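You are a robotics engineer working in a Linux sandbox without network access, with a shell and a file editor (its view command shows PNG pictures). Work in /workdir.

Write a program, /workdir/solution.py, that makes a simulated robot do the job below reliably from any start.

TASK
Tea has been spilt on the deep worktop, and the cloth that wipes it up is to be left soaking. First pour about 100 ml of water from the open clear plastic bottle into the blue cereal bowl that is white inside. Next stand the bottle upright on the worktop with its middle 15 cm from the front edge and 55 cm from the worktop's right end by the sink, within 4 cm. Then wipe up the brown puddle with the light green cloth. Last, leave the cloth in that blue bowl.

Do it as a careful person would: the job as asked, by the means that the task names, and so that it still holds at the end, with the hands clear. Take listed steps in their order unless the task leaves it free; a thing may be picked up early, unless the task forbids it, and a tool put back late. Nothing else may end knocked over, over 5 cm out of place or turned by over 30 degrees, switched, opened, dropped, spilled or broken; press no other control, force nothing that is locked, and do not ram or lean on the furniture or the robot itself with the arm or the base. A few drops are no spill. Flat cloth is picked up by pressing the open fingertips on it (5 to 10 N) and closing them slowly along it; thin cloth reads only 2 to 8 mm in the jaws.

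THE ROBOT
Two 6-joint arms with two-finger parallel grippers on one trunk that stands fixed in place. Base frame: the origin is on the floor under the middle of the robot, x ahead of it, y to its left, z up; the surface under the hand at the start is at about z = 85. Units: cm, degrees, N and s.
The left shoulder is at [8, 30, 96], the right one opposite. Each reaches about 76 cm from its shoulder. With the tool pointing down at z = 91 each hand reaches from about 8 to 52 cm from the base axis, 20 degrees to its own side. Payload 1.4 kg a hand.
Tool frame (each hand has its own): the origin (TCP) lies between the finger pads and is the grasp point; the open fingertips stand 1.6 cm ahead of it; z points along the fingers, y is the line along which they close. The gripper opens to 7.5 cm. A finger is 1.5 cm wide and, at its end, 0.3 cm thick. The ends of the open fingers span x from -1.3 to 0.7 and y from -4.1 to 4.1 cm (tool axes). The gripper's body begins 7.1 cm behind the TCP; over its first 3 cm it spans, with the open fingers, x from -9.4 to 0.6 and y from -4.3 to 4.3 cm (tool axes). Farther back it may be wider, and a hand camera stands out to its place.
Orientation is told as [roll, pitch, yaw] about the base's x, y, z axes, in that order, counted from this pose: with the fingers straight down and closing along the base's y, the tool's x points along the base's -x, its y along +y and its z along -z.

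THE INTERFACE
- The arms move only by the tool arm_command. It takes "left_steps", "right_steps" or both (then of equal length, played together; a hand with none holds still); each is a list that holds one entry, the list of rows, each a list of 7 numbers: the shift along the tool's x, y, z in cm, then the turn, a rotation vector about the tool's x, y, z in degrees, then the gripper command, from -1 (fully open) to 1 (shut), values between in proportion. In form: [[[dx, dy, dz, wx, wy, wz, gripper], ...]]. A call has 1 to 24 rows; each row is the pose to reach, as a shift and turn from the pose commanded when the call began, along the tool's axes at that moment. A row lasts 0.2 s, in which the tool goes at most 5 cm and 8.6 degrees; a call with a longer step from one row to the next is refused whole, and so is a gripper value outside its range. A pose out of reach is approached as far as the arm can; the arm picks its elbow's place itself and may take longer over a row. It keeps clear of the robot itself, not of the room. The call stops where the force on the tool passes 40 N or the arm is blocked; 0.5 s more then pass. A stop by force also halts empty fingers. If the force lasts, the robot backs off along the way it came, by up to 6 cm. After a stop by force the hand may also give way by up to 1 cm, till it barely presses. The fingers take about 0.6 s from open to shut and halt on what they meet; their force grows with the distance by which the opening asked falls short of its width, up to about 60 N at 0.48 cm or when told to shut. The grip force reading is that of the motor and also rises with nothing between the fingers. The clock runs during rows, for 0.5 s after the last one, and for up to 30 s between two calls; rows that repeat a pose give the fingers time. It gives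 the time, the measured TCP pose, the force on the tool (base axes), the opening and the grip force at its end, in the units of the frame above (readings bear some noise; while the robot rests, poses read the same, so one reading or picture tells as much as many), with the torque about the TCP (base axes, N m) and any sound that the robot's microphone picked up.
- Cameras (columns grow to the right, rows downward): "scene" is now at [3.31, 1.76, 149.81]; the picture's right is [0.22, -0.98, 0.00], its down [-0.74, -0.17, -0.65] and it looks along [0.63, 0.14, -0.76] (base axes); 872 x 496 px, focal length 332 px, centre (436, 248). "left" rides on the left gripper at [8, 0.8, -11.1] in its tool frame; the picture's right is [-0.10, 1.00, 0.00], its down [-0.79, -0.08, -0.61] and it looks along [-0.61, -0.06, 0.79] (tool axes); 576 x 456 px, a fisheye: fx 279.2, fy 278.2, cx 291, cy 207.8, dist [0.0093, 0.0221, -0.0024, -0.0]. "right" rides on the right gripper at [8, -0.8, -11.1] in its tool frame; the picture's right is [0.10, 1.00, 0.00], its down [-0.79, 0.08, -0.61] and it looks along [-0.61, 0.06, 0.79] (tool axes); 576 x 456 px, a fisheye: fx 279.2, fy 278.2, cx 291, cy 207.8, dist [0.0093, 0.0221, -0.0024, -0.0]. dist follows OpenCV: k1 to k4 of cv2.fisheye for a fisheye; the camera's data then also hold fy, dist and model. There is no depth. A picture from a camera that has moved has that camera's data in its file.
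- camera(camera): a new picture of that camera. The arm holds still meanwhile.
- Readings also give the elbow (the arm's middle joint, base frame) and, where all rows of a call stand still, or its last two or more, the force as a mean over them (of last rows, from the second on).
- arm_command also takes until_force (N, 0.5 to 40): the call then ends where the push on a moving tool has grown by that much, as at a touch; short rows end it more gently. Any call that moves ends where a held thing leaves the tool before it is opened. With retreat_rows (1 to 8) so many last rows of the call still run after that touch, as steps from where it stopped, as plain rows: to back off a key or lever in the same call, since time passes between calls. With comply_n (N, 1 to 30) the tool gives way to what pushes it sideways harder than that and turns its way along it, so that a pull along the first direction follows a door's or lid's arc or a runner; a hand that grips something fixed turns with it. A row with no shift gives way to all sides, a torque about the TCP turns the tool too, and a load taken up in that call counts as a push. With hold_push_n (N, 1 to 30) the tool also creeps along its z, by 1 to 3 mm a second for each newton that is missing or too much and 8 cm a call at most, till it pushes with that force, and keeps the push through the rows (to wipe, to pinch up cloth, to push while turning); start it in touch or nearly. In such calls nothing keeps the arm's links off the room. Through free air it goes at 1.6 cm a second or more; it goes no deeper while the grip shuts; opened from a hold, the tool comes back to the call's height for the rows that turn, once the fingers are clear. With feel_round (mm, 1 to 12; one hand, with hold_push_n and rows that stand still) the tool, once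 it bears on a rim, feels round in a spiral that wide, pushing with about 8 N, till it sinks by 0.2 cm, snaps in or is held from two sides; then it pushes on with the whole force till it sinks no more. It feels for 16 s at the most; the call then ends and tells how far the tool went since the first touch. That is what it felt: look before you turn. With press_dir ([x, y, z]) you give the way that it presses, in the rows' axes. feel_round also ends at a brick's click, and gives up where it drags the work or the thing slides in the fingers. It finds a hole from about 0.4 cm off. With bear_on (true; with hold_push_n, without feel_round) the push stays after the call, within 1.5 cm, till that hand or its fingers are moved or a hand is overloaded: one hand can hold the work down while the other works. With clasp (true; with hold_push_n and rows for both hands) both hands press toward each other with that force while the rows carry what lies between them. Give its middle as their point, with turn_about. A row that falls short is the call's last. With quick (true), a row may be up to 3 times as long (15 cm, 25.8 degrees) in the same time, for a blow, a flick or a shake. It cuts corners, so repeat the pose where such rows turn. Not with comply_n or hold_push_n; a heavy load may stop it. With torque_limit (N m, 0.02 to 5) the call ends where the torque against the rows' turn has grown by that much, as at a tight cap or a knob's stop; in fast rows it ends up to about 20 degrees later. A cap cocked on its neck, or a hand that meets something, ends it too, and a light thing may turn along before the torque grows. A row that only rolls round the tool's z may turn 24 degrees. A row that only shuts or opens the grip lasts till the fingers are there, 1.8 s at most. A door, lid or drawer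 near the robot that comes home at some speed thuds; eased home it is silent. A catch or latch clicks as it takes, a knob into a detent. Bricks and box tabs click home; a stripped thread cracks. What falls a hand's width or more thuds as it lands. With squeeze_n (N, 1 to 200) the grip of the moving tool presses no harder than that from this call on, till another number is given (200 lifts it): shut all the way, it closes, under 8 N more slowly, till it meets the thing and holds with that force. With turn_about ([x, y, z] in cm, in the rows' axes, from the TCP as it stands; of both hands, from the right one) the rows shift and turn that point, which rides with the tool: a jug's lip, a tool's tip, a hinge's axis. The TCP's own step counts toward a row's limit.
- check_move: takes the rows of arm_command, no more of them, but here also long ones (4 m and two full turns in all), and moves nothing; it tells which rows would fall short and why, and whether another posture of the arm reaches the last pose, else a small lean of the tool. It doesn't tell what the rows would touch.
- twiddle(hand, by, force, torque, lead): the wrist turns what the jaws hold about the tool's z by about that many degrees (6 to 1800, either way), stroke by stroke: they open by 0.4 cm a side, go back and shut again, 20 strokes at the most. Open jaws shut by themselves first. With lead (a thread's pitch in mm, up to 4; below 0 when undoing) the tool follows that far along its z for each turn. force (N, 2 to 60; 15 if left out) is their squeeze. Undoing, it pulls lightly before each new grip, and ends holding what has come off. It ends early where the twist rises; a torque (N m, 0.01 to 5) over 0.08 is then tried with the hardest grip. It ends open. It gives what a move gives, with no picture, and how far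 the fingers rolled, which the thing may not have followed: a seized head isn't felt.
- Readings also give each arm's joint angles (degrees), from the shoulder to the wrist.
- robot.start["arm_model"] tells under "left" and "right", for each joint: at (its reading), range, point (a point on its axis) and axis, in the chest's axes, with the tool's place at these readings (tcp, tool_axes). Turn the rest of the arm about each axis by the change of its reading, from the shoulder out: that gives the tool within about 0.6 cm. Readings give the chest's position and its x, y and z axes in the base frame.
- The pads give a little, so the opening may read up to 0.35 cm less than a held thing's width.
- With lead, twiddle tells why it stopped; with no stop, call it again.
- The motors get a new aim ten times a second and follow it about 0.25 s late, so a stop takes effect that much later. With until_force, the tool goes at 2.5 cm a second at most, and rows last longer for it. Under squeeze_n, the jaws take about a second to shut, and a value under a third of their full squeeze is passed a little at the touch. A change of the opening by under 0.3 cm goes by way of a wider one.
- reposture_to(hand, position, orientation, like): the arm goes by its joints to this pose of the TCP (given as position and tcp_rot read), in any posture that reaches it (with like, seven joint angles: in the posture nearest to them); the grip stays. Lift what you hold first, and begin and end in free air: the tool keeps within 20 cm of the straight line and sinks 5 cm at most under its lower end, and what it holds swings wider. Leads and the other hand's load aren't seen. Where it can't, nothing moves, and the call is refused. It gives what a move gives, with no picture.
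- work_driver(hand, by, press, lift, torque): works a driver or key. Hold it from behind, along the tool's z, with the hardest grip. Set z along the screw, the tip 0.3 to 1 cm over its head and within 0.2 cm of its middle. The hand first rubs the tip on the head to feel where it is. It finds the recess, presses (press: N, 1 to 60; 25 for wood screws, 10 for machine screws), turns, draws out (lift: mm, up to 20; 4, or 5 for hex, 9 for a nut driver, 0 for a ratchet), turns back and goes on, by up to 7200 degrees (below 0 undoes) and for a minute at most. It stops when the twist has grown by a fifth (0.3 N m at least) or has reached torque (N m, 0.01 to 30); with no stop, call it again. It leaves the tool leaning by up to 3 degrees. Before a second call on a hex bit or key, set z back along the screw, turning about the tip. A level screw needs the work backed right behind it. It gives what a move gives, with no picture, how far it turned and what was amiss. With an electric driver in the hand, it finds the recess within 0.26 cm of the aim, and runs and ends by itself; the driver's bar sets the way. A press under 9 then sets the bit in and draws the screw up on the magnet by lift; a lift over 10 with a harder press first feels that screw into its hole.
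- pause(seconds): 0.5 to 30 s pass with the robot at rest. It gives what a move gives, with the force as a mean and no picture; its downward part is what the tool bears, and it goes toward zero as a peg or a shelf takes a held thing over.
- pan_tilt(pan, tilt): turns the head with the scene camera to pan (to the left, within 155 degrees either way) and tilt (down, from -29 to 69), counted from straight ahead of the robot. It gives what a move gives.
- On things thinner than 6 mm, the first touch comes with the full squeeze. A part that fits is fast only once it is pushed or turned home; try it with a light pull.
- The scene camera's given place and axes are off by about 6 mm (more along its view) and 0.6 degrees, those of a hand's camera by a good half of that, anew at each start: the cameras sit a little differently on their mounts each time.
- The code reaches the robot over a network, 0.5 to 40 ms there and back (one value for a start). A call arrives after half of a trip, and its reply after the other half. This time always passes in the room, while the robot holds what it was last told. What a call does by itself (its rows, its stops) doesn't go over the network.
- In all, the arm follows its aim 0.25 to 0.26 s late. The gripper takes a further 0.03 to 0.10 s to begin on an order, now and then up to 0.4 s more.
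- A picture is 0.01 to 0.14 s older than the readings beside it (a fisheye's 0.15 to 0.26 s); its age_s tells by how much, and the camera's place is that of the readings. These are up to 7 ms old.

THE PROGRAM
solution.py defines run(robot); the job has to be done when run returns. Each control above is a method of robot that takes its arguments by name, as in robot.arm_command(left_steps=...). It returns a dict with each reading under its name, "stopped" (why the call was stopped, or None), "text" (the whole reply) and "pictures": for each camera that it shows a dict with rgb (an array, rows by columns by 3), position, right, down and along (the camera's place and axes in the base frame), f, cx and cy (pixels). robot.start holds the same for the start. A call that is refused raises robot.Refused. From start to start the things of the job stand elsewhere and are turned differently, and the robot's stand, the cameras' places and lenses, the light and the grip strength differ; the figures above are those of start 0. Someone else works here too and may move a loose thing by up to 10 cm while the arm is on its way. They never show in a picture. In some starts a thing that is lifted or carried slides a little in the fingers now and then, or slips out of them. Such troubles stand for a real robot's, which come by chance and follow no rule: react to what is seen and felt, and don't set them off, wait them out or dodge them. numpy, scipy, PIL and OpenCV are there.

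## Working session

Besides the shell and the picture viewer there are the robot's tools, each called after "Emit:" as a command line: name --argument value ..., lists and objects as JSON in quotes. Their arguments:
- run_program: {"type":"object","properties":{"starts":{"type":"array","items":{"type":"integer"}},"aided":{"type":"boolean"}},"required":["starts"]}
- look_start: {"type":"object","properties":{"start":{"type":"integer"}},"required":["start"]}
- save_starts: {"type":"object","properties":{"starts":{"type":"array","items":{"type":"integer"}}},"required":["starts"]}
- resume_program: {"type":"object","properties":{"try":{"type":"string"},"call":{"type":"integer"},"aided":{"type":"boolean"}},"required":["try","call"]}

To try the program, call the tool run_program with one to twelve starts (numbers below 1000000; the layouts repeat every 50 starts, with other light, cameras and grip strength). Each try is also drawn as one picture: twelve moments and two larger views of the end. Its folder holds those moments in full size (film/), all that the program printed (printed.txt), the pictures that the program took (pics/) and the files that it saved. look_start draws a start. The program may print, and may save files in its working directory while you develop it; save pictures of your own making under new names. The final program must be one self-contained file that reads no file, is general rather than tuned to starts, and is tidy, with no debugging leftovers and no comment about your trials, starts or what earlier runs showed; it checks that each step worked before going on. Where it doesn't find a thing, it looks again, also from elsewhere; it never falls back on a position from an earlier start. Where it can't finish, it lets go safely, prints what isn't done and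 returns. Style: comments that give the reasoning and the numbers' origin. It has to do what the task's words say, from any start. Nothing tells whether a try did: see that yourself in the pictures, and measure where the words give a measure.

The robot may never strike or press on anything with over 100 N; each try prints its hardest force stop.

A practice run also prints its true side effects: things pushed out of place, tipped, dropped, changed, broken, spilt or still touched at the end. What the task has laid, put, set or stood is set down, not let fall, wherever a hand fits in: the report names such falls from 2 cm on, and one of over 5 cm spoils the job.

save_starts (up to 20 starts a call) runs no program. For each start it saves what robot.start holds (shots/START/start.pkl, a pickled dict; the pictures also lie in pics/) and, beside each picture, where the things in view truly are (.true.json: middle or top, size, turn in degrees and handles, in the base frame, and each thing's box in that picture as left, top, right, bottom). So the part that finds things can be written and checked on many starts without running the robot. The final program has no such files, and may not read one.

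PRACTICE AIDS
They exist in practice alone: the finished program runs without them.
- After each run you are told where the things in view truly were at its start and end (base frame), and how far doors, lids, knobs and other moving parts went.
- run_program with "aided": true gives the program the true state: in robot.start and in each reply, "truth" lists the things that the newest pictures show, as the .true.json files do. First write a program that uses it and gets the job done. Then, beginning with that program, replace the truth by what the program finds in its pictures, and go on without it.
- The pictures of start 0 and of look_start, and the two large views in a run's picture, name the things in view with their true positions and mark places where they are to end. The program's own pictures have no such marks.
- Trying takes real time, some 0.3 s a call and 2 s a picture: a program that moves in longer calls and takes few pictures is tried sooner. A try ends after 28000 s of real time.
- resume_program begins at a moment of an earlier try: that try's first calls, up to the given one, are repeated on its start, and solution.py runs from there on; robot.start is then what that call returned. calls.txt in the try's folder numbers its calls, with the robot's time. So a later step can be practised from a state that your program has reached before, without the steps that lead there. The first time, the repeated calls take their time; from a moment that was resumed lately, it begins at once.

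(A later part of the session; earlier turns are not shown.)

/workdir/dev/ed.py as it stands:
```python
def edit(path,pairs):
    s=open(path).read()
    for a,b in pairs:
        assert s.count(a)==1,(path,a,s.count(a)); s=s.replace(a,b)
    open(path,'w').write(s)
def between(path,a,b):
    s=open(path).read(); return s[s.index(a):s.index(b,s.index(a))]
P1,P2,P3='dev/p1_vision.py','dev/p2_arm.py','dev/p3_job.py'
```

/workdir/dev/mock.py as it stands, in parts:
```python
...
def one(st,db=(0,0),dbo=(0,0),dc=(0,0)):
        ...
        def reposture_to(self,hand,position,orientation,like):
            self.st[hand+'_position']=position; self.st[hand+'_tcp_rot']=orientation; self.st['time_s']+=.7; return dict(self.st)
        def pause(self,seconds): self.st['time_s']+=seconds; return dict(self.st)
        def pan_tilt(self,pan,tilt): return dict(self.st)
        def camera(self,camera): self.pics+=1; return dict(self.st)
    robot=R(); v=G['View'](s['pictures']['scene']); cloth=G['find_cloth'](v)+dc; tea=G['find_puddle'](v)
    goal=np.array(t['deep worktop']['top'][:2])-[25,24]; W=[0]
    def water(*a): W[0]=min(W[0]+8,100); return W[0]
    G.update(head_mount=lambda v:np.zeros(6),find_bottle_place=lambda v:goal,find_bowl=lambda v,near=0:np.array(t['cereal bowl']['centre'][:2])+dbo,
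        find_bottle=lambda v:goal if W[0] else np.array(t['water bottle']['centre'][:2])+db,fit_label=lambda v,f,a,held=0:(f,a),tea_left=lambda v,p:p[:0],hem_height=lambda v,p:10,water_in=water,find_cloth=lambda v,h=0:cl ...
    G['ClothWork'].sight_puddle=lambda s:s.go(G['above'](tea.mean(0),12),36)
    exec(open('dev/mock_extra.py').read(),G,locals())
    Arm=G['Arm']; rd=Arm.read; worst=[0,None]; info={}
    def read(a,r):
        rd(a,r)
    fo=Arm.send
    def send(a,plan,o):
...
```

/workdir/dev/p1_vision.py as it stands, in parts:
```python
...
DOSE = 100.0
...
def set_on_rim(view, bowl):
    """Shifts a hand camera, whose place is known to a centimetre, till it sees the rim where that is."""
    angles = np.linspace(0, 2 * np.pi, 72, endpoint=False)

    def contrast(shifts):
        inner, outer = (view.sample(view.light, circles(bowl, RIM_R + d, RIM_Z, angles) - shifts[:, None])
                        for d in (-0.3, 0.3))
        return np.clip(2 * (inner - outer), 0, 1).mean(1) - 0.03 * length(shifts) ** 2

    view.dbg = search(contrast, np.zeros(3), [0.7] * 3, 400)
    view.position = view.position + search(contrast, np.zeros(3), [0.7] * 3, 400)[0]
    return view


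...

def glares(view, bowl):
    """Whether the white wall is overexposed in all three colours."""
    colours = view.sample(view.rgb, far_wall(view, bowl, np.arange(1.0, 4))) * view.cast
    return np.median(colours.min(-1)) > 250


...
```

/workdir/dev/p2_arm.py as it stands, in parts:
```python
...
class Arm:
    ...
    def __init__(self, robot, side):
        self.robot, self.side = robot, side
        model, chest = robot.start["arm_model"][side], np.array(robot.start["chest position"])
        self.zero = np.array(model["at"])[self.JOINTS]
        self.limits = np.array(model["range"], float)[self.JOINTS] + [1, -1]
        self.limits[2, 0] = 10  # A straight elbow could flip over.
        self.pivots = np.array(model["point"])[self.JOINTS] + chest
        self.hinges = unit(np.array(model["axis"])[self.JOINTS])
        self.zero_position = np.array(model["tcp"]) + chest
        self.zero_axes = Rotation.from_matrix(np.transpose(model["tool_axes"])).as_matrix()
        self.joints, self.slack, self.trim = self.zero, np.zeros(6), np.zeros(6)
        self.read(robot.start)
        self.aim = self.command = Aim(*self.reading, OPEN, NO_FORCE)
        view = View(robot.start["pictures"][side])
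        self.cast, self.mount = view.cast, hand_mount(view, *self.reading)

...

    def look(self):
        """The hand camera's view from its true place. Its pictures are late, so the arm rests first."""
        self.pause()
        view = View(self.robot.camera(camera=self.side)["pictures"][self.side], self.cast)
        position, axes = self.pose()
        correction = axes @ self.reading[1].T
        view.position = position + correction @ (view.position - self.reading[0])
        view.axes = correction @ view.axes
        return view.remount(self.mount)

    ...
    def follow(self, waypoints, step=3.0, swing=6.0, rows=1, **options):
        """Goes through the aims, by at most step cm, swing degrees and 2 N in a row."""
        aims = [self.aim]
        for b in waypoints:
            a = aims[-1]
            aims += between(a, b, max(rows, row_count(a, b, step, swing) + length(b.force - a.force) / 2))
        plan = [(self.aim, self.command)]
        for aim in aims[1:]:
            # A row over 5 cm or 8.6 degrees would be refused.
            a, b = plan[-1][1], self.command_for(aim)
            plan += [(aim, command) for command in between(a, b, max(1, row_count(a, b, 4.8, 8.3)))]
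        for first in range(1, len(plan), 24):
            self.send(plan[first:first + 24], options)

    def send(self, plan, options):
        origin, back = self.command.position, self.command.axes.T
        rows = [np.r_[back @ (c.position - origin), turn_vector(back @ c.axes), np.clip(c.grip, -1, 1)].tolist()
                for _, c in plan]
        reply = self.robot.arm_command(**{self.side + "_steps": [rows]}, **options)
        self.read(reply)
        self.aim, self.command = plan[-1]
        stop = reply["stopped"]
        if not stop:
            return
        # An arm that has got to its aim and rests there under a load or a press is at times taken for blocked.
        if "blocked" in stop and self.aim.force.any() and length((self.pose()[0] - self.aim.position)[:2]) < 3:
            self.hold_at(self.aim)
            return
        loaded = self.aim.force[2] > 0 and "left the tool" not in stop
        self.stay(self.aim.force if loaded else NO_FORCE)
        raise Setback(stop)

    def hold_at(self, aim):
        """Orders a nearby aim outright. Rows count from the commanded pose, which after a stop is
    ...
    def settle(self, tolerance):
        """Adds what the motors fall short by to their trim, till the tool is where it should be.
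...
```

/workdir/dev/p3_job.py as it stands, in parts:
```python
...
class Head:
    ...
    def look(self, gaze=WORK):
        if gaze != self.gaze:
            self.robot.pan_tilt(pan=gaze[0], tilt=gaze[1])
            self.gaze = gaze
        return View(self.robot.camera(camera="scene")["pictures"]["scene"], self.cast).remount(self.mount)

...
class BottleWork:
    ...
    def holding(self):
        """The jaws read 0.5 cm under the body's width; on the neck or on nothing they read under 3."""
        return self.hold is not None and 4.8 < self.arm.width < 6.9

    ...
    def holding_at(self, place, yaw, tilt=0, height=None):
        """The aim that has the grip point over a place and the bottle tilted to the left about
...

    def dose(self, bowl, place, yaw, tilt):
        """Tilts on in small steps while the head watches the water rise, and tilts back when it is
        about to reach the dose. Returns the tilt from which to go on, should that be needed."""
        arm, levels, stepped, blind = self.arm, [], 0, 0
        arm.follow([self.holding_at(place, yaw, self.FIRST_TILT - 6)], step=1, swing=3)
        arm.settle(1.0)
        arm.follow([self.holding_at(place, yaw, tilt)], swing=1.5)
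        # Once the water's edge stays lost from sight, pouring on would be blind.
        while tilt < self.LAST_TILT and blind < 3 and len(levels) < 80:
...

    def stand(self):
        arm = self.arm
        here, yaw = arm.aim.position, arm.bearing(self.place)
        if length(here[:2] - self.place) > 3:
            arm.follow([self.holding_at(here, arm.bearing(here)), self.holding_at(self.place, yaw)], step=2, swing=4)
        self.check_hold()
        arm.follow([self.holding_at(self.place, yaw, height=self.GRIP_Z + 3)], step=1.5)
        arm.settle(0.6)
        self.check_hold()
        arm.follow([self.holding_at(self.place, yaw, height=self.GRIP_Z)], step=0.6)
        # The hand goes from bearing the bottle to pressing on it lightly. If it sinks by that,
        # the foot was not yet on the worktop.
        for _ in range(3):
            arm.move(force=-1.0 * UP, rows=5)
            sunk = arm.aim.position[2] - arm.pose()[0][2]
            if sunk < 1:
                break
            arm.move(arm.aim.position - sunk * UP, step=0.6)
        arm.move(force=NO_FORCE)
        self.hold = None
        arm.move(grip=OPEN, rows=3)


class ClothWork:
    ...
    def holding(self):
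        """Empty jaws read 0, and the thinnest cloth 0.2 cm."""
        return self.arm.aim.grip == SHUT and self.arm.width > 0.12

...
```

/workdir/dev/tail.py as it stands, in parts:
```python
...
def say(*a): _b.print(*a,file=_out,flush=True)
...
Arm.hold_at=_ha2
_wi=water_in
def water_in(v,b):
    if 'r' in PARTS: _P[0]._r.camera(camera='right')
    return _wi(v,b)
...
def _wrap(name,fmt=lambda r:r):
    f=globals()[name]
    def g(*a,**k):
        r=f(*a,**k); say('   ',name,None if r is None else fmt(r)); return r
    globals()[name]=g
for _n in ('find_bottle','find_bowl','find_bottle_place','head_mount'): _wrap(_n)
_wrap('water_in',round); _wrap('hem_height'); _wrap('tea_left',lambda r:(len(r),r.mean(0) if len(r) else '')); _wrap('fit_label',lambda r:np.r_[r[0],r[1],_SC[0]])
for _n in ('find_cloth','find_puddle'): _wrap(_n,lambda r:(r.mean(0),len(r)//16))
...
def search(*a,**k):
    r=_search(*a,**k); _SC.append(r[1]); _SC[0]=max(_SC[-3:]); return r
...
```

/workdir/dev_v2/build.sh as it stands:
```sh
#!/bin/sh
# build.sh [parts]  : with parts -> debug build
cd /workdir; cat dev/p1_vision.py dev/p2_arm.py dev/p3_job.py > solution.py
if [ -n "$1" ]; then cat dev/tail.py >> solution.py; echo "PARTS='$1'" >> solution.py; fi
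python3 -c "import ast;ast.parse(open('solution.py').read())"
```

```bash
cd /workdir && python3 - <<'E'
exec(open('dev/ed.py').read())
edit(P1,[("    view.dbg = search(contrast, np.zeros(3), [0.7] * 3, 400)\n",""),(between(P1,'def glares','def water_in'),'')])
edit(P2,[('''    def look(self):
        """The hand camera's view from its true place. Its pictures are late, so the arm rests first."""
        self.pause()
''','''    def look(self, rest=True):
        """The hand camera's view from its true place. Its pictures are late, so the arm rests first."""
        if rest:
            self.pause()
'''),
('''        self.read(robot.start)
''','''        self.stalls = False
        self.read(robot.start)
'''),
('''        plan = [(self.aim, self.command)]
''','''        if self.stalls and aims[-1].force[2] > 0:
            for aim in aims[:0:-2][::-1]:
                self.hold_at(aim)
            return
        plan = [(self.aim, self.command)]
'''),
('''        # An arm that has got to its aim and rests there under a load or a press is at times taken for blocked.
''','''        # An arm with much slack that has got to its aim under a load or a press is at times taken for
        # blocked, and sags. It is told its aim again, and from then on carries loads without rows.
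'''),
('''            self.hold_at(self.aim)
            return
''','''            self.stalls = True
            self.hold_at(self.aim)
            return
'''),
])
edit(P3,[(between(P3,'    def dose(','    def stand('),'''    def gauge(self, bowl):
        """In bright light the white bowl is overexposed for the head, so the hand's camera looks too."""
        views = self.head.look(), set_on_rim(self.arm.look(rest=False), bowl)
        return max(water_in(view, bowl) for view in views)

    def dose(self, bowl, place, yaw, tilt):
        """Tilts on in small steps while the cameras watch the water rise, and tilts back when it is
        about to reach the dose. Returns the tilt from which to go on, should that be needed."""
        arm, levels, stepped, blind = self.arm, [], 0, 0
        # A top-up of under 15 ml would be lost in the ripples.
        goal = max(DOSE, self.poured + 15)
        arm.follow([self.holding_at(place, yaw, self.FIRST_TILT - 6)], step=1, swing=3)
        arm.settle(1.0)
        arm.follow([self.holding_at(place, yaw, tilt)], swing=1.5)
        # Once the water's edge stays lost from sight, pouring on would be blind.
        while tilt < self.LAST_TILT and blind < 3 and len(levels) < 80 and self.holding():
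            water = self.gauge(bowl)
            # The edge of rippling water reads nearly a millimetre lower than at rest, which is 7 ml.
            water += 7 * (water > 0)
            blind = blind + 1 if water < self.poured - 25 else 0
            self.poured = max(self.poured, water)
            levels.append((arm.time, self.poured))
            then, less = levels[-3:][0]
            flow = min((self.poured - less) / max(arm.time - then, 1), 25)
            # Nearly a second's flow is in the air or still follows once the arm is told to end it.
            if self.poured + max(0.8 * flow, 4) > goal:
                break
            # At a steady tilt the flow dies away over some 3.5 s; a step takes 1.5 s to show.
            lacking = goal + 5 - self.poured - 3.5 * flow
            if lacking > 8 and not blind and arm.time > stepped + (1.5 if self.poured else 0):
                tilt += min(lacking / 35, 1)
                arm.hold_at(self.holding_at(place, yaw, tilt))
                stepped = arm.time
            else:
                arm.pause()
        arm.follow([self.holding_at(place, yaw, self.DRY_TILT)], swing=5)
        arm.pause(2.5)
        self.poured = self.gauge(bowl) or self.poured
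        self.dosed = self.poured > DOSE - 10
        return tilt - 1

''')])
edit('dev/tail.py',[(between('dev/tail.py','_wi=water_in','_P=[]'),''),("_wrap('water_in',round); ","_wi=water_in; _W=[]\ndef water_in(v,b):\n    _W.append(_wi(v,b))\n    if len(_W)==2: say('    water_in %.0f/%.0f'%tuple(_W)); r=_W[1]; _W.clear(); return r\n    return _W[0]\n")])
edit('dev/mock.py',[("G.update(","G.update(set_on_rim=lambda v,b:v,")])
E
python3 dev/mock.py 0 30 && dev/build.sh r
```

```text
Done, with 96 ml in the bowl.
0 time 98 calls 43 pics 44 worst 0.01 right [ 35.75 -29.1   98.39] cpu 1.0 (0, 70) (0, 55) (1.0, 30) 7 (5.0, 2, 30)
Done, with 96 ml in the bowl.
30 time 100 calls 43 pics 44 worst 0.01 right [ 35.73 -29.05  98.39] cpu 1.2 (0, 70) (0, 73) (1.0, 50) 7 (5.0, 2, 48)
```

```bash
cd /workdir && wc -l dev/p1_vision.py dev/p2_arm.py dev/p3_job.py solution.py && cat dev/build.sh && cat dev/p3_job.py
```

```text
   443 dev/p1_vision.py
   220 dev/p2_arm.py
   517 dev/p3_job.py
  1242 solution.py
  2422 total
#!/bin/sh
# build.sh [parts]  : with parts -> debug build
cd /workdir; cat dev/p1_vision.py dev/p2_arm.py dev/p3_job.py > solution.py
if [ -n "$1" ]; then cat dev/tail.py >> solution.py; echo "PARTS='$1'" >> solution.py; fi
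python3 -c "import ast;ast.parse(open('solution.py').read())"


# ---------------------------------------------------------------------------------------------
# The job
# ---------------------------------------------------------------------------------------------

class Head:
    """The head camera, with the pan and tilt of each way that it looks."""

    WORK, RIGHT, LEFT, HIGH = (-5, 48), (-45, 45), (25, 45), (-5, 25)

    def __init__(self, robot):
        self.robot, self.gaze, self.mount = robot, None, np.zeros(6)
        self.cast = View(robot.start["pictures"]["scene"]).cast

    def calibrate(self):
        self.mount = head_mount([self.look(g) for g in (self.LEFT, self.HIGH, self.WORK, self.RIGHT)])

    def look(self, gaze=WORK):
        if gaze != self.gaze:
            self.robot.pan_tilt(pan=gaze[0], tilt=gaze[1])
            self.gaze = gaze
        return View(self.robot.camera(camera="scene")["pictures"]["scene"], self.cast).remount(self.mount)

    def locate(self, finder, name, gazes=(WORK, RIGHT, LEFT)):
        for gaze in gazes:
            found = finder(self.look(gaze))
            if found is not None:
                return found
        raise Setback(f"the {name} is not to be seen")


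class BottleWork:
    """The right hand's part: take the bottle, pour, stand it on its place."""

    # The jaws take the label, a little over the water's centre of weight.
    GRIP_Z = 9.5
    # Steeper, the hand would meet the neck; flatter, the camera under it would meet the worktop.
    LEANS = (70, 74, 78)
    # The carried bottle's lowest point passes over the bowl and over the mug, which is 9.5 cm high.
    CARRY_Z = 10.5
    # By the bottle's shape, its water reaches the lip at 76 degrees of tilt at the earliest, and
    # each degree more lets out about 20 ml.
    DRY_TILT, FIRST_TILT, LAST_TILT = 62, 76, 90

    def __init__(self, arm, head):
        self.arm, self.head = arm, head
        self.place = None
        self.poured, self.dosed, self.stood = 0.0, False, False
        self.hold = None  # The held bottle's grip point and axis, in tool axes.
        self.sides = cycle([0, -12, 12])  # Each new approach sees the bottle from another side.

    def undone(self):
        return ([f"pouring {DOSE:.0f} ml (the bowl shows {self.poured:.0f})"] * (not self.dosed)
                + ["standing the bottle on its place"] * (not self.stood))

    def do(self):
        if self.place is None:
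            self.place = self.head.locate(find_bottle_place, "worktop's corner",
                                          (Head.RIGHT, (-55, 40), (-35, 55)))
        if self.dosed and self.on_its_place():
            return
        self.take()
        if not self.dosed:
            self.pour()
        self.stand()
        self.withdraw()
        if not self.on_its_place():
            raise Setback("the bottle does not stand on its place")

    def on_its_place(self):
        """Of the 4 cm allowed, 1.5 are kept for the camera's error."""
        self.stood = False
        self.stood = length(self.head.locate(find_bottle, "bottle") - self.place) < 2.5
        return self.stood

    def let_go(self):
        arm = self.arm
        if self.holding():
            self.stand()
        elif arm.aim.grip != OPEN:
            # A bottle that has slid through the jaws stands right under them, so they open where they are.
            arm.stay()
            arm.move(grip=OPEN, rows=3)
        self.withdraw()

    def park(self, yaw):
        """Drawn back and raised, so that the head sees past the hand."""
        self.arm.move(above(self.arm.pivots[0] + 30 * heading(yaw), 14), tool_axes(yaw, self.LEANS[0]), swing=8)

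    def withdraw(self):
        """Straight back till the fingers are clear of the bottle, then up and off to the right.
        Leaning so, the hand comes no nearer to its shoulder than 27 cm."""
        arm = self.arm
        self.hold = None
        ahead = unit(arm.aim.axes[:, 2] * [1, 1, 0])
        room = length((arm.aim.position - arm.pivots[0])[:2]) - 27
        arm.move(arm.aim.position - np.clip(room, 0, 18) * ahead + 1.5 * UP, step=2)
        self.park(-30)

    def holding(self):
        """The jaws read 0.5 cm under the body's width; on the neck or on nothing they read under 3."""
        return self.hold is not None and 4.8 < self.arm.width < 6.9

    def way_in(self, bottle, bowl, aside):
        """The least lean, and the heading nearest to the one wished for, with which the hand
        reaches the bottle and stays 2 cm off the bowl, or else as far off as it can."""
        arm, grip, best = self.arm, above(bottle, self.GRIP_Z), (0, None, None)
        for lean in self.LEANS:
            for yaw in arm.bearing(bottle) + np.array(sorted(range(-40, 41, 4), key=lambda a: abs(a - aside))):
                axes = tool_axes(yaw, lean)
                gap = min(2, *(bowl_clearance(bowl, grip - d * heading(yaw), axes) for d in range(0, 19, 2)))
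                if gap > best[0] and arm.reaches(grip - 0.7 * heading(yaw), axes):
                    best = gap, yaw, lean
        if best[1] is None:
            raise Setback("there is no free way to the bottle")
        return best[1:]

    def sight_bottle(self, bottle):
        """The standing bottle's grip point by the hand camera. It is known to stand upright on
        the worktop, so whatever the picture says against that is put down to the arm's slack."""
        arm = self.arm
        seen = fit_label(arm.look(), above(bottle), UP)
        if seen is None:
            raise Setback("the hand's camera does not show the bottle where it stood")
        position, axes = arm.pose()
        own_grip, own_axis = axes.T @ (seen[0] + self.GRIP_Z * seen[1] - position), axes.T @ seen[1]

        def misfit(slack):
            """Each part is divided by how well it is known."""
            position, axes = arm.pose(slack)
            off = position + axes @ own_grip - above(bottle, self.GRIP_Z)
            return np.r_[np.tanh(off[:2] / 0.8), off[2] / 0.15, (axes @ own_axis)[:2] / 0.035, slack / Arm.SLACK]

        slack = least_squares(misfit, np.zeros(6), diff_step=1e-3).x
        position, axes = arm.pose(slack)
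        grip = position + axes @ own_grip
        # Head and hand disagree by up to 2.5 cm through the errors of their cameras alone.
        if length(grip[:2] - bottle) > 3.5:
            raise Setback("the bottle is no longer where it stood")
        arm.set_slack(slack)
        return grip

    def take(self):
        arm, aside = self.arm, next(self.sides)
        bottle, bowl = self.head.locate(find_bottle, "bottle"), self.head.locate(find_bowl, "bowl")
        # The first halt is so far off that a bottle moved by 10 cm meanwhile is not met.
        for _ in range(4):
            yaw, lean = self.way_in(bottle, bowl, aside)
            gap = min(16, length(bottle - arm.pivots[0, :2]) - 26)
            arm.move(above(bottle, self.GRIP_Z + 3) - gap * heading(yaw), tool_axes(yaw, lean))
            now = find_bottle(self.head.look())
            if now is None or length(now - bottle) < 1.5:
                break
            bottle = now
        # The open jaws leave 0.5 cm on each side, so the aim is renewed twice on the way in.
        for gap in (8, 4.5, 0):
            grip = self.sight_bottle(bottle)
            arm.move(grip - gap * heading(yaw), tool_axes(yaw, lean), step=1.5)
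            arm.settle(0.35)
        arm.move(grip=SHUT, squeeze_n=40)
        # The jaws set the bottle square to the line along which they close.
        self.hold = np.zeros(3), unit(arm.pose()[1].T @ UP * [1, 0, 1])
        self.check_hold()
        arm.move(arm.aim.position + UP, force=self.weight(), rows=5)
        arm.move(arm.aim.position + 3 * UP, step=0.8)
        self.check_hold()
        # As straight up as the reach allows.
        aims = [self.holding_at(grip - back * heading(yaw), yaw) for back in range(4)]
        arm.follow([next((aim for aim in aims if arm.reaches(*aim[:2])), aims[-1])], step=1)

    def weight(self):
        return (BOTTLE_WEIGHT - self.poured * 0.0098) * UP

    def check_hold(self):
        """Makes sure that the bottle is in the jaws, and notes how it sits there now."""
        view = self.arm.look()
        if not self.holding():
            raise Setback("the bottle is not in the jaws")
        position, axes = self.arm.pose()
        axis = axes @ self.hold[1]
        seen = fit_label(view, position + axes @ self.hold[0] - self.GRIP_Z * axis, axis, held=True)
        if seen is not None:
            self.hold = axes.T @ (seen[0] + self.GRIP_Z * seen[1] - position), self.hold[1]

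    def holding_at(self, place, yaw, tilt=0, height=None):
        """The aim that has the grip point over a place and the bottle tilted to the left about
        the heading. It is at carrying height unless told, and then never under 16 cm, since the
        gripper's body swings over the bowl's rim."""
        if height is None:
            a = np.radians(tilt)
            height = max(16, self.CARRY_Z + self.GRIP_Z * np.cos(a) + BOTTLE_R * np.sin(a))
        axes = tool_axes(yaw, self.LEANS[0])
        axes = turn(-tilt * heading(yaw)) @ turn(np.degrees(np.cross(axes @ self.hold[1], UP))) @ axes
        return Aim(above(place, height) - axes @ self.hold[0], axes, SHUT, self.weight())

    def pouring_stand(self, bowl):
        """Where the grip point goes, and the heading. The mouth is 11.8 cm from the grip, so from
        14 cm away the stream falls just short of the middle. For a far bowl the grip stays a little
        short, and the heading turns to the right, but not so far that the wrist hides the bowl."""
        arm = self.arm
        for aside, short in ((0, 0), (0, 1), (5, 1), (5, 2), (10, 2), (15, 2), (20, 3)):
            yaw = arm.bearing(bowl) - aside
            place = above(bowl) - 14 * heading(yaw + 90) - short * heading(yaw)
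            if all(arm.reaches(*self.holding_at(place, yaw, tilt)[:2]) for tilt in (self.FIRST_TILT, 85)):
                return place, yaw
        raise Setback("the bowl is out of reach")

    def pour(self):
        arm, tilt = self.arm, self.FIRST_TILT
        for _ in range(4):
            bowl = self.head.locate(find_bowl, "bowl")
            place, yaw = self.pouring_stand(bowl)
            # Upright, the hand reaches 4 cm less far than on its side.
            way = [(place - 4 * (1 - t / self.DRY_TILT) * heading(yaw), yaw, t) for t in (0, 20, 40, self.DRY_TILT)]
            arm.follow([self.holding_at(*way[0])], step=2, swing=4)
            arm.follow([self.holding_at(*pose) for pose in way[1:]], swing=5)
            for _ in range(3):
                self.check_hold()
                now = find_bowl(self.head.look(), near=bowl)
                if self.dosed or self.hangs_low() or now is None:
                    break
                tilt = self.dose(now, place, yaw, tilt)
            arm.follow([self.holding_at(*pose) for pose in way[::-1]])
            if self.dosed:
                return
            if self.hangs_low():
                raise Setback("the bottle has slid too far down in the jaws to pour with")
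        raise Setback(f"the bowl shows only {self.poured:.0f} ml")

    def hangs_low(self):
        """The body begins to narrow 4.5 cm over the grip point."""
        return self.hold[0] @ self.hold[1] < -2.8

    def gauge(self, bowl):
        """In bright light the white bowl is overexposed for the head, so the hand's camera looks too."""
        views = self.head.look(), set_on_rim(self.arm.look(rest=False), bowl)
        return max(water_in(view, bowl) for view in views)

    def dose(self, bowl, place, yaw, tilt):
        """Tilts on in small steps while the cameras watch the water rise, and tilts back when it is
        about to reach the dose. Returns the tilt from which to go on, should that be needed."""
        arm, levels, stepped, blind = self.arm, [], 0, 0
        # A top-up of under 15 ml would be lost in the ripples.
        goal = max(DOSE, self.poured + 15)
        arm.follow([self.holding_at(place, yaw, self.FIRST_TILT - 6)], step=1, swing=3)
        arm.settle(1.0)
        arm.follow([self.holding_at(place, yaw, tilt)], swing=1.5)
        # Once the water's edge stays lost from sight, pouring on would be blind.
        while tilt < self.LAST_TILT and blind < 3 and len(levels) < 80 and self.holding():
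            water = self.gauge(bowl)
            # The edge of rippling water reads nearly a millimetre lower than at rest, which is 7 ml.
            water += 7 * (water > 0)
            blind = blind + 1 if water < self.poured - 25 else 0
            self.poured = max(self.poured, water)
            levels.append((arm.time, self.poured))
            then, less = levels[-3:][0]
            flow = min((self.poured - less) / max(arm.time - then, 1), 25)
            # Nearly a second's flow is in the air or still follows once the arm is told to end it.
            if self.poured + max(0.8 * flow, 4) > goal:
                break
            # At a steady tilt the flow dies away over some 3.5 s; a step takes 1.5 s to show.
            lacking = goal + 5 - self.poured - 3.5 * flow
            if lacking > 8 and not blind and arm.time > stepped + (1.5 if self.poured else 0):
                tilt += min(lacking / 35, 1)
                arm.hold_at(self.holding_at(place, yaw, tilt))
                stepped = arm.time
            else:
                arm.pause()
        arm.follow([self.holding_at(place, yaw, self.DRY_TILT)], swing=5)
        arm.pause(2.5)
        self.poured = self.gauge(bowl) or self.poured
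        self.dosed = self.poured > DOSE - 10
        return tilt - 1

    def stand(self):
        arm = self.arm
        here, yaw = arm.aim.position, arm.bearing(self.place)
        if length(here[:2] - self.place) > 3:
            arm.follow([self.holding_at(here, arm.bearing(here)), self.holding_at(self.place, yaw)], step=2, swing=4)
        self.check_hold()
        arm.follow([self.holding_at(self.place, yaw, height=self.GRIP_Z + 3)], step=1.5)
        arm.settle(0.6)
        self.check_hold()
        arm.follow([self.holding_at(self.place, yaw, height=self.GRIP_Z)], step=0.6)
        # The hand goes from bearing the bottle to pressing on it lightly. If it sinks by that,
        # the foot was not yet on the worktop.
        for _ in range(3):
            arm.move(force=-1.0 * UP, rows=5)
            sunk = arm.aim.position[2] - arm.pose()[0][2]
            if sunk < 1:
                break
            arm.move(arm.aim.position - sunk * UP, step=0.6)
        arm.move(force=NO_FORCE)
        self.hold = None
        arm.move(grip=OPEN, rows=3)


class ClothWork:
    """The left hand's part: pinch the cloth, wipe up the tea, lay the cloth in the bowl."""

    # The TCP's height when the fingertips press the folded cloth on the worktop.
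    TOUCH_Z = 2.4
    # Beyond this lean the camera comes within 2 cm of the worktop.
    MOST_LEAN = 50
    # Pinched in its middle, the folded cloth hangs 11 cm down, and it has to clear the bowl's rim.
    CARRY_Z = 22

    def __init__(self, arm, head):
        self.arm, self.head = arm, head
        self.puddle = self.tea = self.bowl = None
        self.passes, self.soaking = 0, False

    def undone(self):
        return ["wiping up the tea"] * (not self.wiped()) + ["leaving the cloth in the bowl"] * (not self.soaking)

    def do(self):
        if self.soaks():
            return
        if self.puddle is None:
            self.puddle = self.tea = self.head.locate(find_puddle, "puddle")
        self.pinch()
        self.wipe()
        self.soak()
        if not self.soaks():
            raise Setback("the cloth does not lie in the bowl")

    def wiped(self):
        return self.tea is not None and len(self.tea) < 2

    def soaks(self):
        """The cloth fills the bowl nearly to the rim, so its middle has little room to be off."""
        cloth = find_cloth(self.head.look(), RIM_Z - 1) if self.passes else None
        self.soaking = cloth is not None and length(cloth.mean(0) - self.bowl) < 4.5
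        return self.soaking

    def let_go(self):
        """A cloth in the air is laid down first, where the puddle was: that place is free."""
        arm = self.arm
        if self.holding() and arm.aim.position[2] > TOP + 10:
            self.go(above(self.puddle.mean(0), self.CARRY_Z), 30, step=2)
            self.go(above(self.puddle.mean(0), self.TOUCH_Z + 1), 24, step=1.5)
        self.release()

    def release(self):
        """Two thirds open, the fingers free the cloth and still fit in the bowl."""
        arm = self.arm
        arm.move(force=NO_FORCE, grip=min(arm.aim.grip, -0.3), rows=4)
        self.go(above(arm.aim.position, 16), 30, step=1.5)
        self.park()

    def park(self):
        """Drawn back and to the left, so that the head sees past the hand."""
        self.arm.move(above(self.arm.pivots[0] + 30 * heading(20), 13), tool_axes(20, 15), OPEN, swing=8)

    def at(self, position, least_lean, force=NO_FORCE):
        """The aim with the fingers straight out from the shoulder and as steep as reach allows."""
        axes = tool_axes(self.arm.bearing(position), self.arm.least_lean(position, least_lean))
        return Aim(position, axes, self.arm.aim.grip, force)

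    def go(self, position, least_lean, **options):
        self.arm.follow([self.at(position, least_lean)], **options)

    def holding(self):
        """Empty jaws read 0, and the thinnest cloth 0.2 cm."""
        return self.arm.aim.grip == SHUT and self.arm.width > 0.12

    def check_hold(self):
        if not self.holding():
            raise Setback("the cloth is not in the jaws")

    def sight_puddle(self):
        """Finds the arm's slack: the one with which its camera sees the puddle, which is flat and
        cannot be moved, where the head sees it."""
        arm, middle = self.arm, self.puddle.mean(0)
        self.go(above(middle, 12), 36)
        view = arm.look()
        position, axes = arm.pose()
        brown = np.clip(-view.tint / 0.4, 0, 1)
        around = middle + mesh(np.arange(-8, 8, 0.5), np.arange(-8, 8, 0.5))
        off = gaps(around, self.puddle)
        inside, outside = above(self.puddle[::4]), above(around[(off > CELL) & (off < 2)])

        def match(slacks):
            poses = [arm.pose(slack) for slack in slacks]
            within, without = (view.sample(brown, np.array([position + (points - p) @ a @ axes.T for p, a in poses]))
                               for points in (inside, outside))
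            return within.mean(1) - without.mean(1) - 0.02 * length(slacks / Arm.SLACK) ** 2

        slack, score = search(match, np.zeros(6), Arm.SLACK, 250, 8)
        if score > 0.3:
            arm.set_slack(slack)

    def pinch_aim(self, cloth):
        """The pinch nearest to the cloth's middle that is in reach and keeps the hand off the bowl.
        The leaning fingertips land about 1 cm ahead of the TCP."""
        arm, middle = self.arm, cloth.mean(0)
        shifts = mesh(np.arange(-6, 6.1, 0.75), np.arange(-6, 6.1, 0.75))
        places = middle + shifts[np.argsort(length(shifts))]
        for place in places[gaps(places, cloth) < CELL]:
            yaw = arm.bearing(place)
            spot = above(place, self.TOUCH_Z) - heading(yaw)
            if arm.reaches(spot, tool_axes(yaw, self.MOST_LEAN)):
                lean = min(arm.least_lean(spot, 16) + 4, self.MOST_LEAN)
                if bowl_clearance(self.bowl, spot, tool_axes(yaw, lean)) > 1:
                    return spot, yaw, lean
        raise Setback("the cloth is out of reach")

    def pinch(self):
        arm = self.arm
        cloth, self.bowl = self.head.locate(find_cloth, "cloth"), self.head.locate(find_bowl, "bowl")
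        if not self.passes and not arm.slack.any():
            self.sight_puddle()
        spot, yaw, lean = self.pinch_aim(cloth)
        arm.follow([self.at(spot + 10 * UP - 8 * heading(yaw), lean), self.at(spot + 5 * UP - 2 * heading(yaw), lean)])
        # The hand now hides part of the cloth, but none of it should show where none lay.
        seen = find_cloth(self.head.look())
        if seen is not None and gaps(seen, cloth).max() > 2:
            raise Setback("the cloth is no longer where it lay")
        self.go(spot + 2 * UP, lean, step=1.5)
        # The task gives 5 to 10 N, and a slow closing.
        arm.move(spot, tool_axes(yaw, lean), force=-8 * UP, step=1)
        arm.move(grip=SHUT, rows=12, squeeze_n=200)
        self.check_hold()

    def strokes(self):
        """Strokes from side to side that work toward the robot 3 cm apart, and then away from it
        in between. The pinched cloth cleans some 3 cm round a point 2 cm beyond the TCP, and the
        dragged tips trail their aim by 2.5 cm. Each further pass takes in 1 cm more all round."""
        low, high = self.tea.min(0) - [1.5, 2.5] - self.passes, self.tea.max(0) + [-2, 2.5] + self.passes
        lines = np.linspace(high[0], low[0], 2 * int(np.ceil((high[0] - low[0]) / 3.2)) + 1)
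        ends = [high[1], low[1]]
        places = np.array([[x, y] for i, x in enumerate([*lines[::2], *lines[-2::-2]]) for y in ends[::(-1) ** i]])
        # The shut hand is 6 cm wide at the height of the bowl's rim.
        off = places - self.bowl
        return self.bowl + unit(off) * np.maximum(length(off), RIM_R + 3)[:, None]

    def wipe(self):
        """After each pass the cloth is drawn aside, so that the head sees what is left."""
        arm = self.arm
        while not self.wiped() and self.passes < 4:
            arm.follow([self.at(above(place, self.TOUCH_Z), 24, -6 * UP) for place in self.strokes()], step=1.8)
            self.go(above(self.puddle.mean(0) + [0, 18], self.TOUCH_Z + 1.5), 24, step=2)
            self.check_hold()
            self.passes += 1
            self.tea = tea_left(self.head.look(), self.puddle)
            self.bowl = self.head.locate(find_bowl, "bowl")

    def over_bowl(self, height):
        """The cloth hangs some 2 cm beyond the TCP, which may stay up to 4 cm short of the middle."""
        for short in (2, 3, 4):
            aim = self.at(above(self.bowl, height) - short * heading(self.arm.bearing(self.bowl)), 30)
            if self.arm.reaches(aim.position, aim.axes):
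                return aim
        raise Setback("the bowl is out of reach")

    def carry_to_bowl(self):
        arm, aside = self.arm, self.arm.aim.position
        self.go(above(aside, self.CARRY_Z), 30, step=2)
        # A cloth that has come unfolded hangs lower.
        height = self.CARRY_Z + 1.5 * max(0, RIM_Z - hem_height(self.head.look(), arm.pose()[0]))
        for _ in range(3):
            self.go(above(aside, height), 30, step=2)
            self.check_hold()
            self.bowl = self.head.locate(find_bowl, "bowl")
            arm.follow([self.over_bowl(height)], step=2)
            if find_bowl(self.head.look(), near=self.bowl) is not None:
                return

    def soak(self):
        self.carry_to_bowl()
        self.check_hold()
        # As deep as the leaning fingers clear the near rim and the camera clears the worktop.
        for height in np.arange(5, 11, 0.5):
            aim = self.over_bowl(height)
            lean = np.arccos(-aim.axes[2, 2])
            to_rim = RIM_R - length(aim.position[:2] - self.bowl)
            camera = aim.position + aim.axes @ [8, 0, -11.1]
            if height + to_rim / np.tan(lean) > RIM_Z + 2 and camera[2] > TOP + 4:
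                break
        self.arm.follow([aim], step=1.2)
        self.release()


def attempt(robot, work):
    """Does one hand's part. After a setback the hand lets go, and takes up what is still undone."""
    def succeeds(step):
        try:
            step()
        except (Setback, robot.Refused) as setback:
            print(f"Setback: {setback}.")
            return False
        return True

    for _ in range(6):
        if succeeds(work.do):
            return True
        if not any(succeeds(work.let_go) for _ in range(4)):
            break
    return False


def run(robot):
    head, left, right = Head(robot), Arm(robot, "left"), Arm(robot, "right")
    bottle, cloth = BottleWork(right, head), ClothWork(left, head)
    # The fingers begin 2 cm over the worktop, so they rise before they swing.
    for arm in (left, right):
        arm.move(arm.aim.position + [-6, 0, 5], step=4)
    bottle.park(2)
    cloth.park()
    head.calibrate()
    # The bottle comes up a second time only to make sure that it still stands on its place.
    for work in (bottle, cloth, bottle):
        if not attempt(robot, work):
            break
    undone = bottle.undone() + cloth.undone()
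    print("Not done: " + "; ".join(undone) + "." if undone else f"Done, with {bottle.poured:.0f} ml in the bowl.")
```

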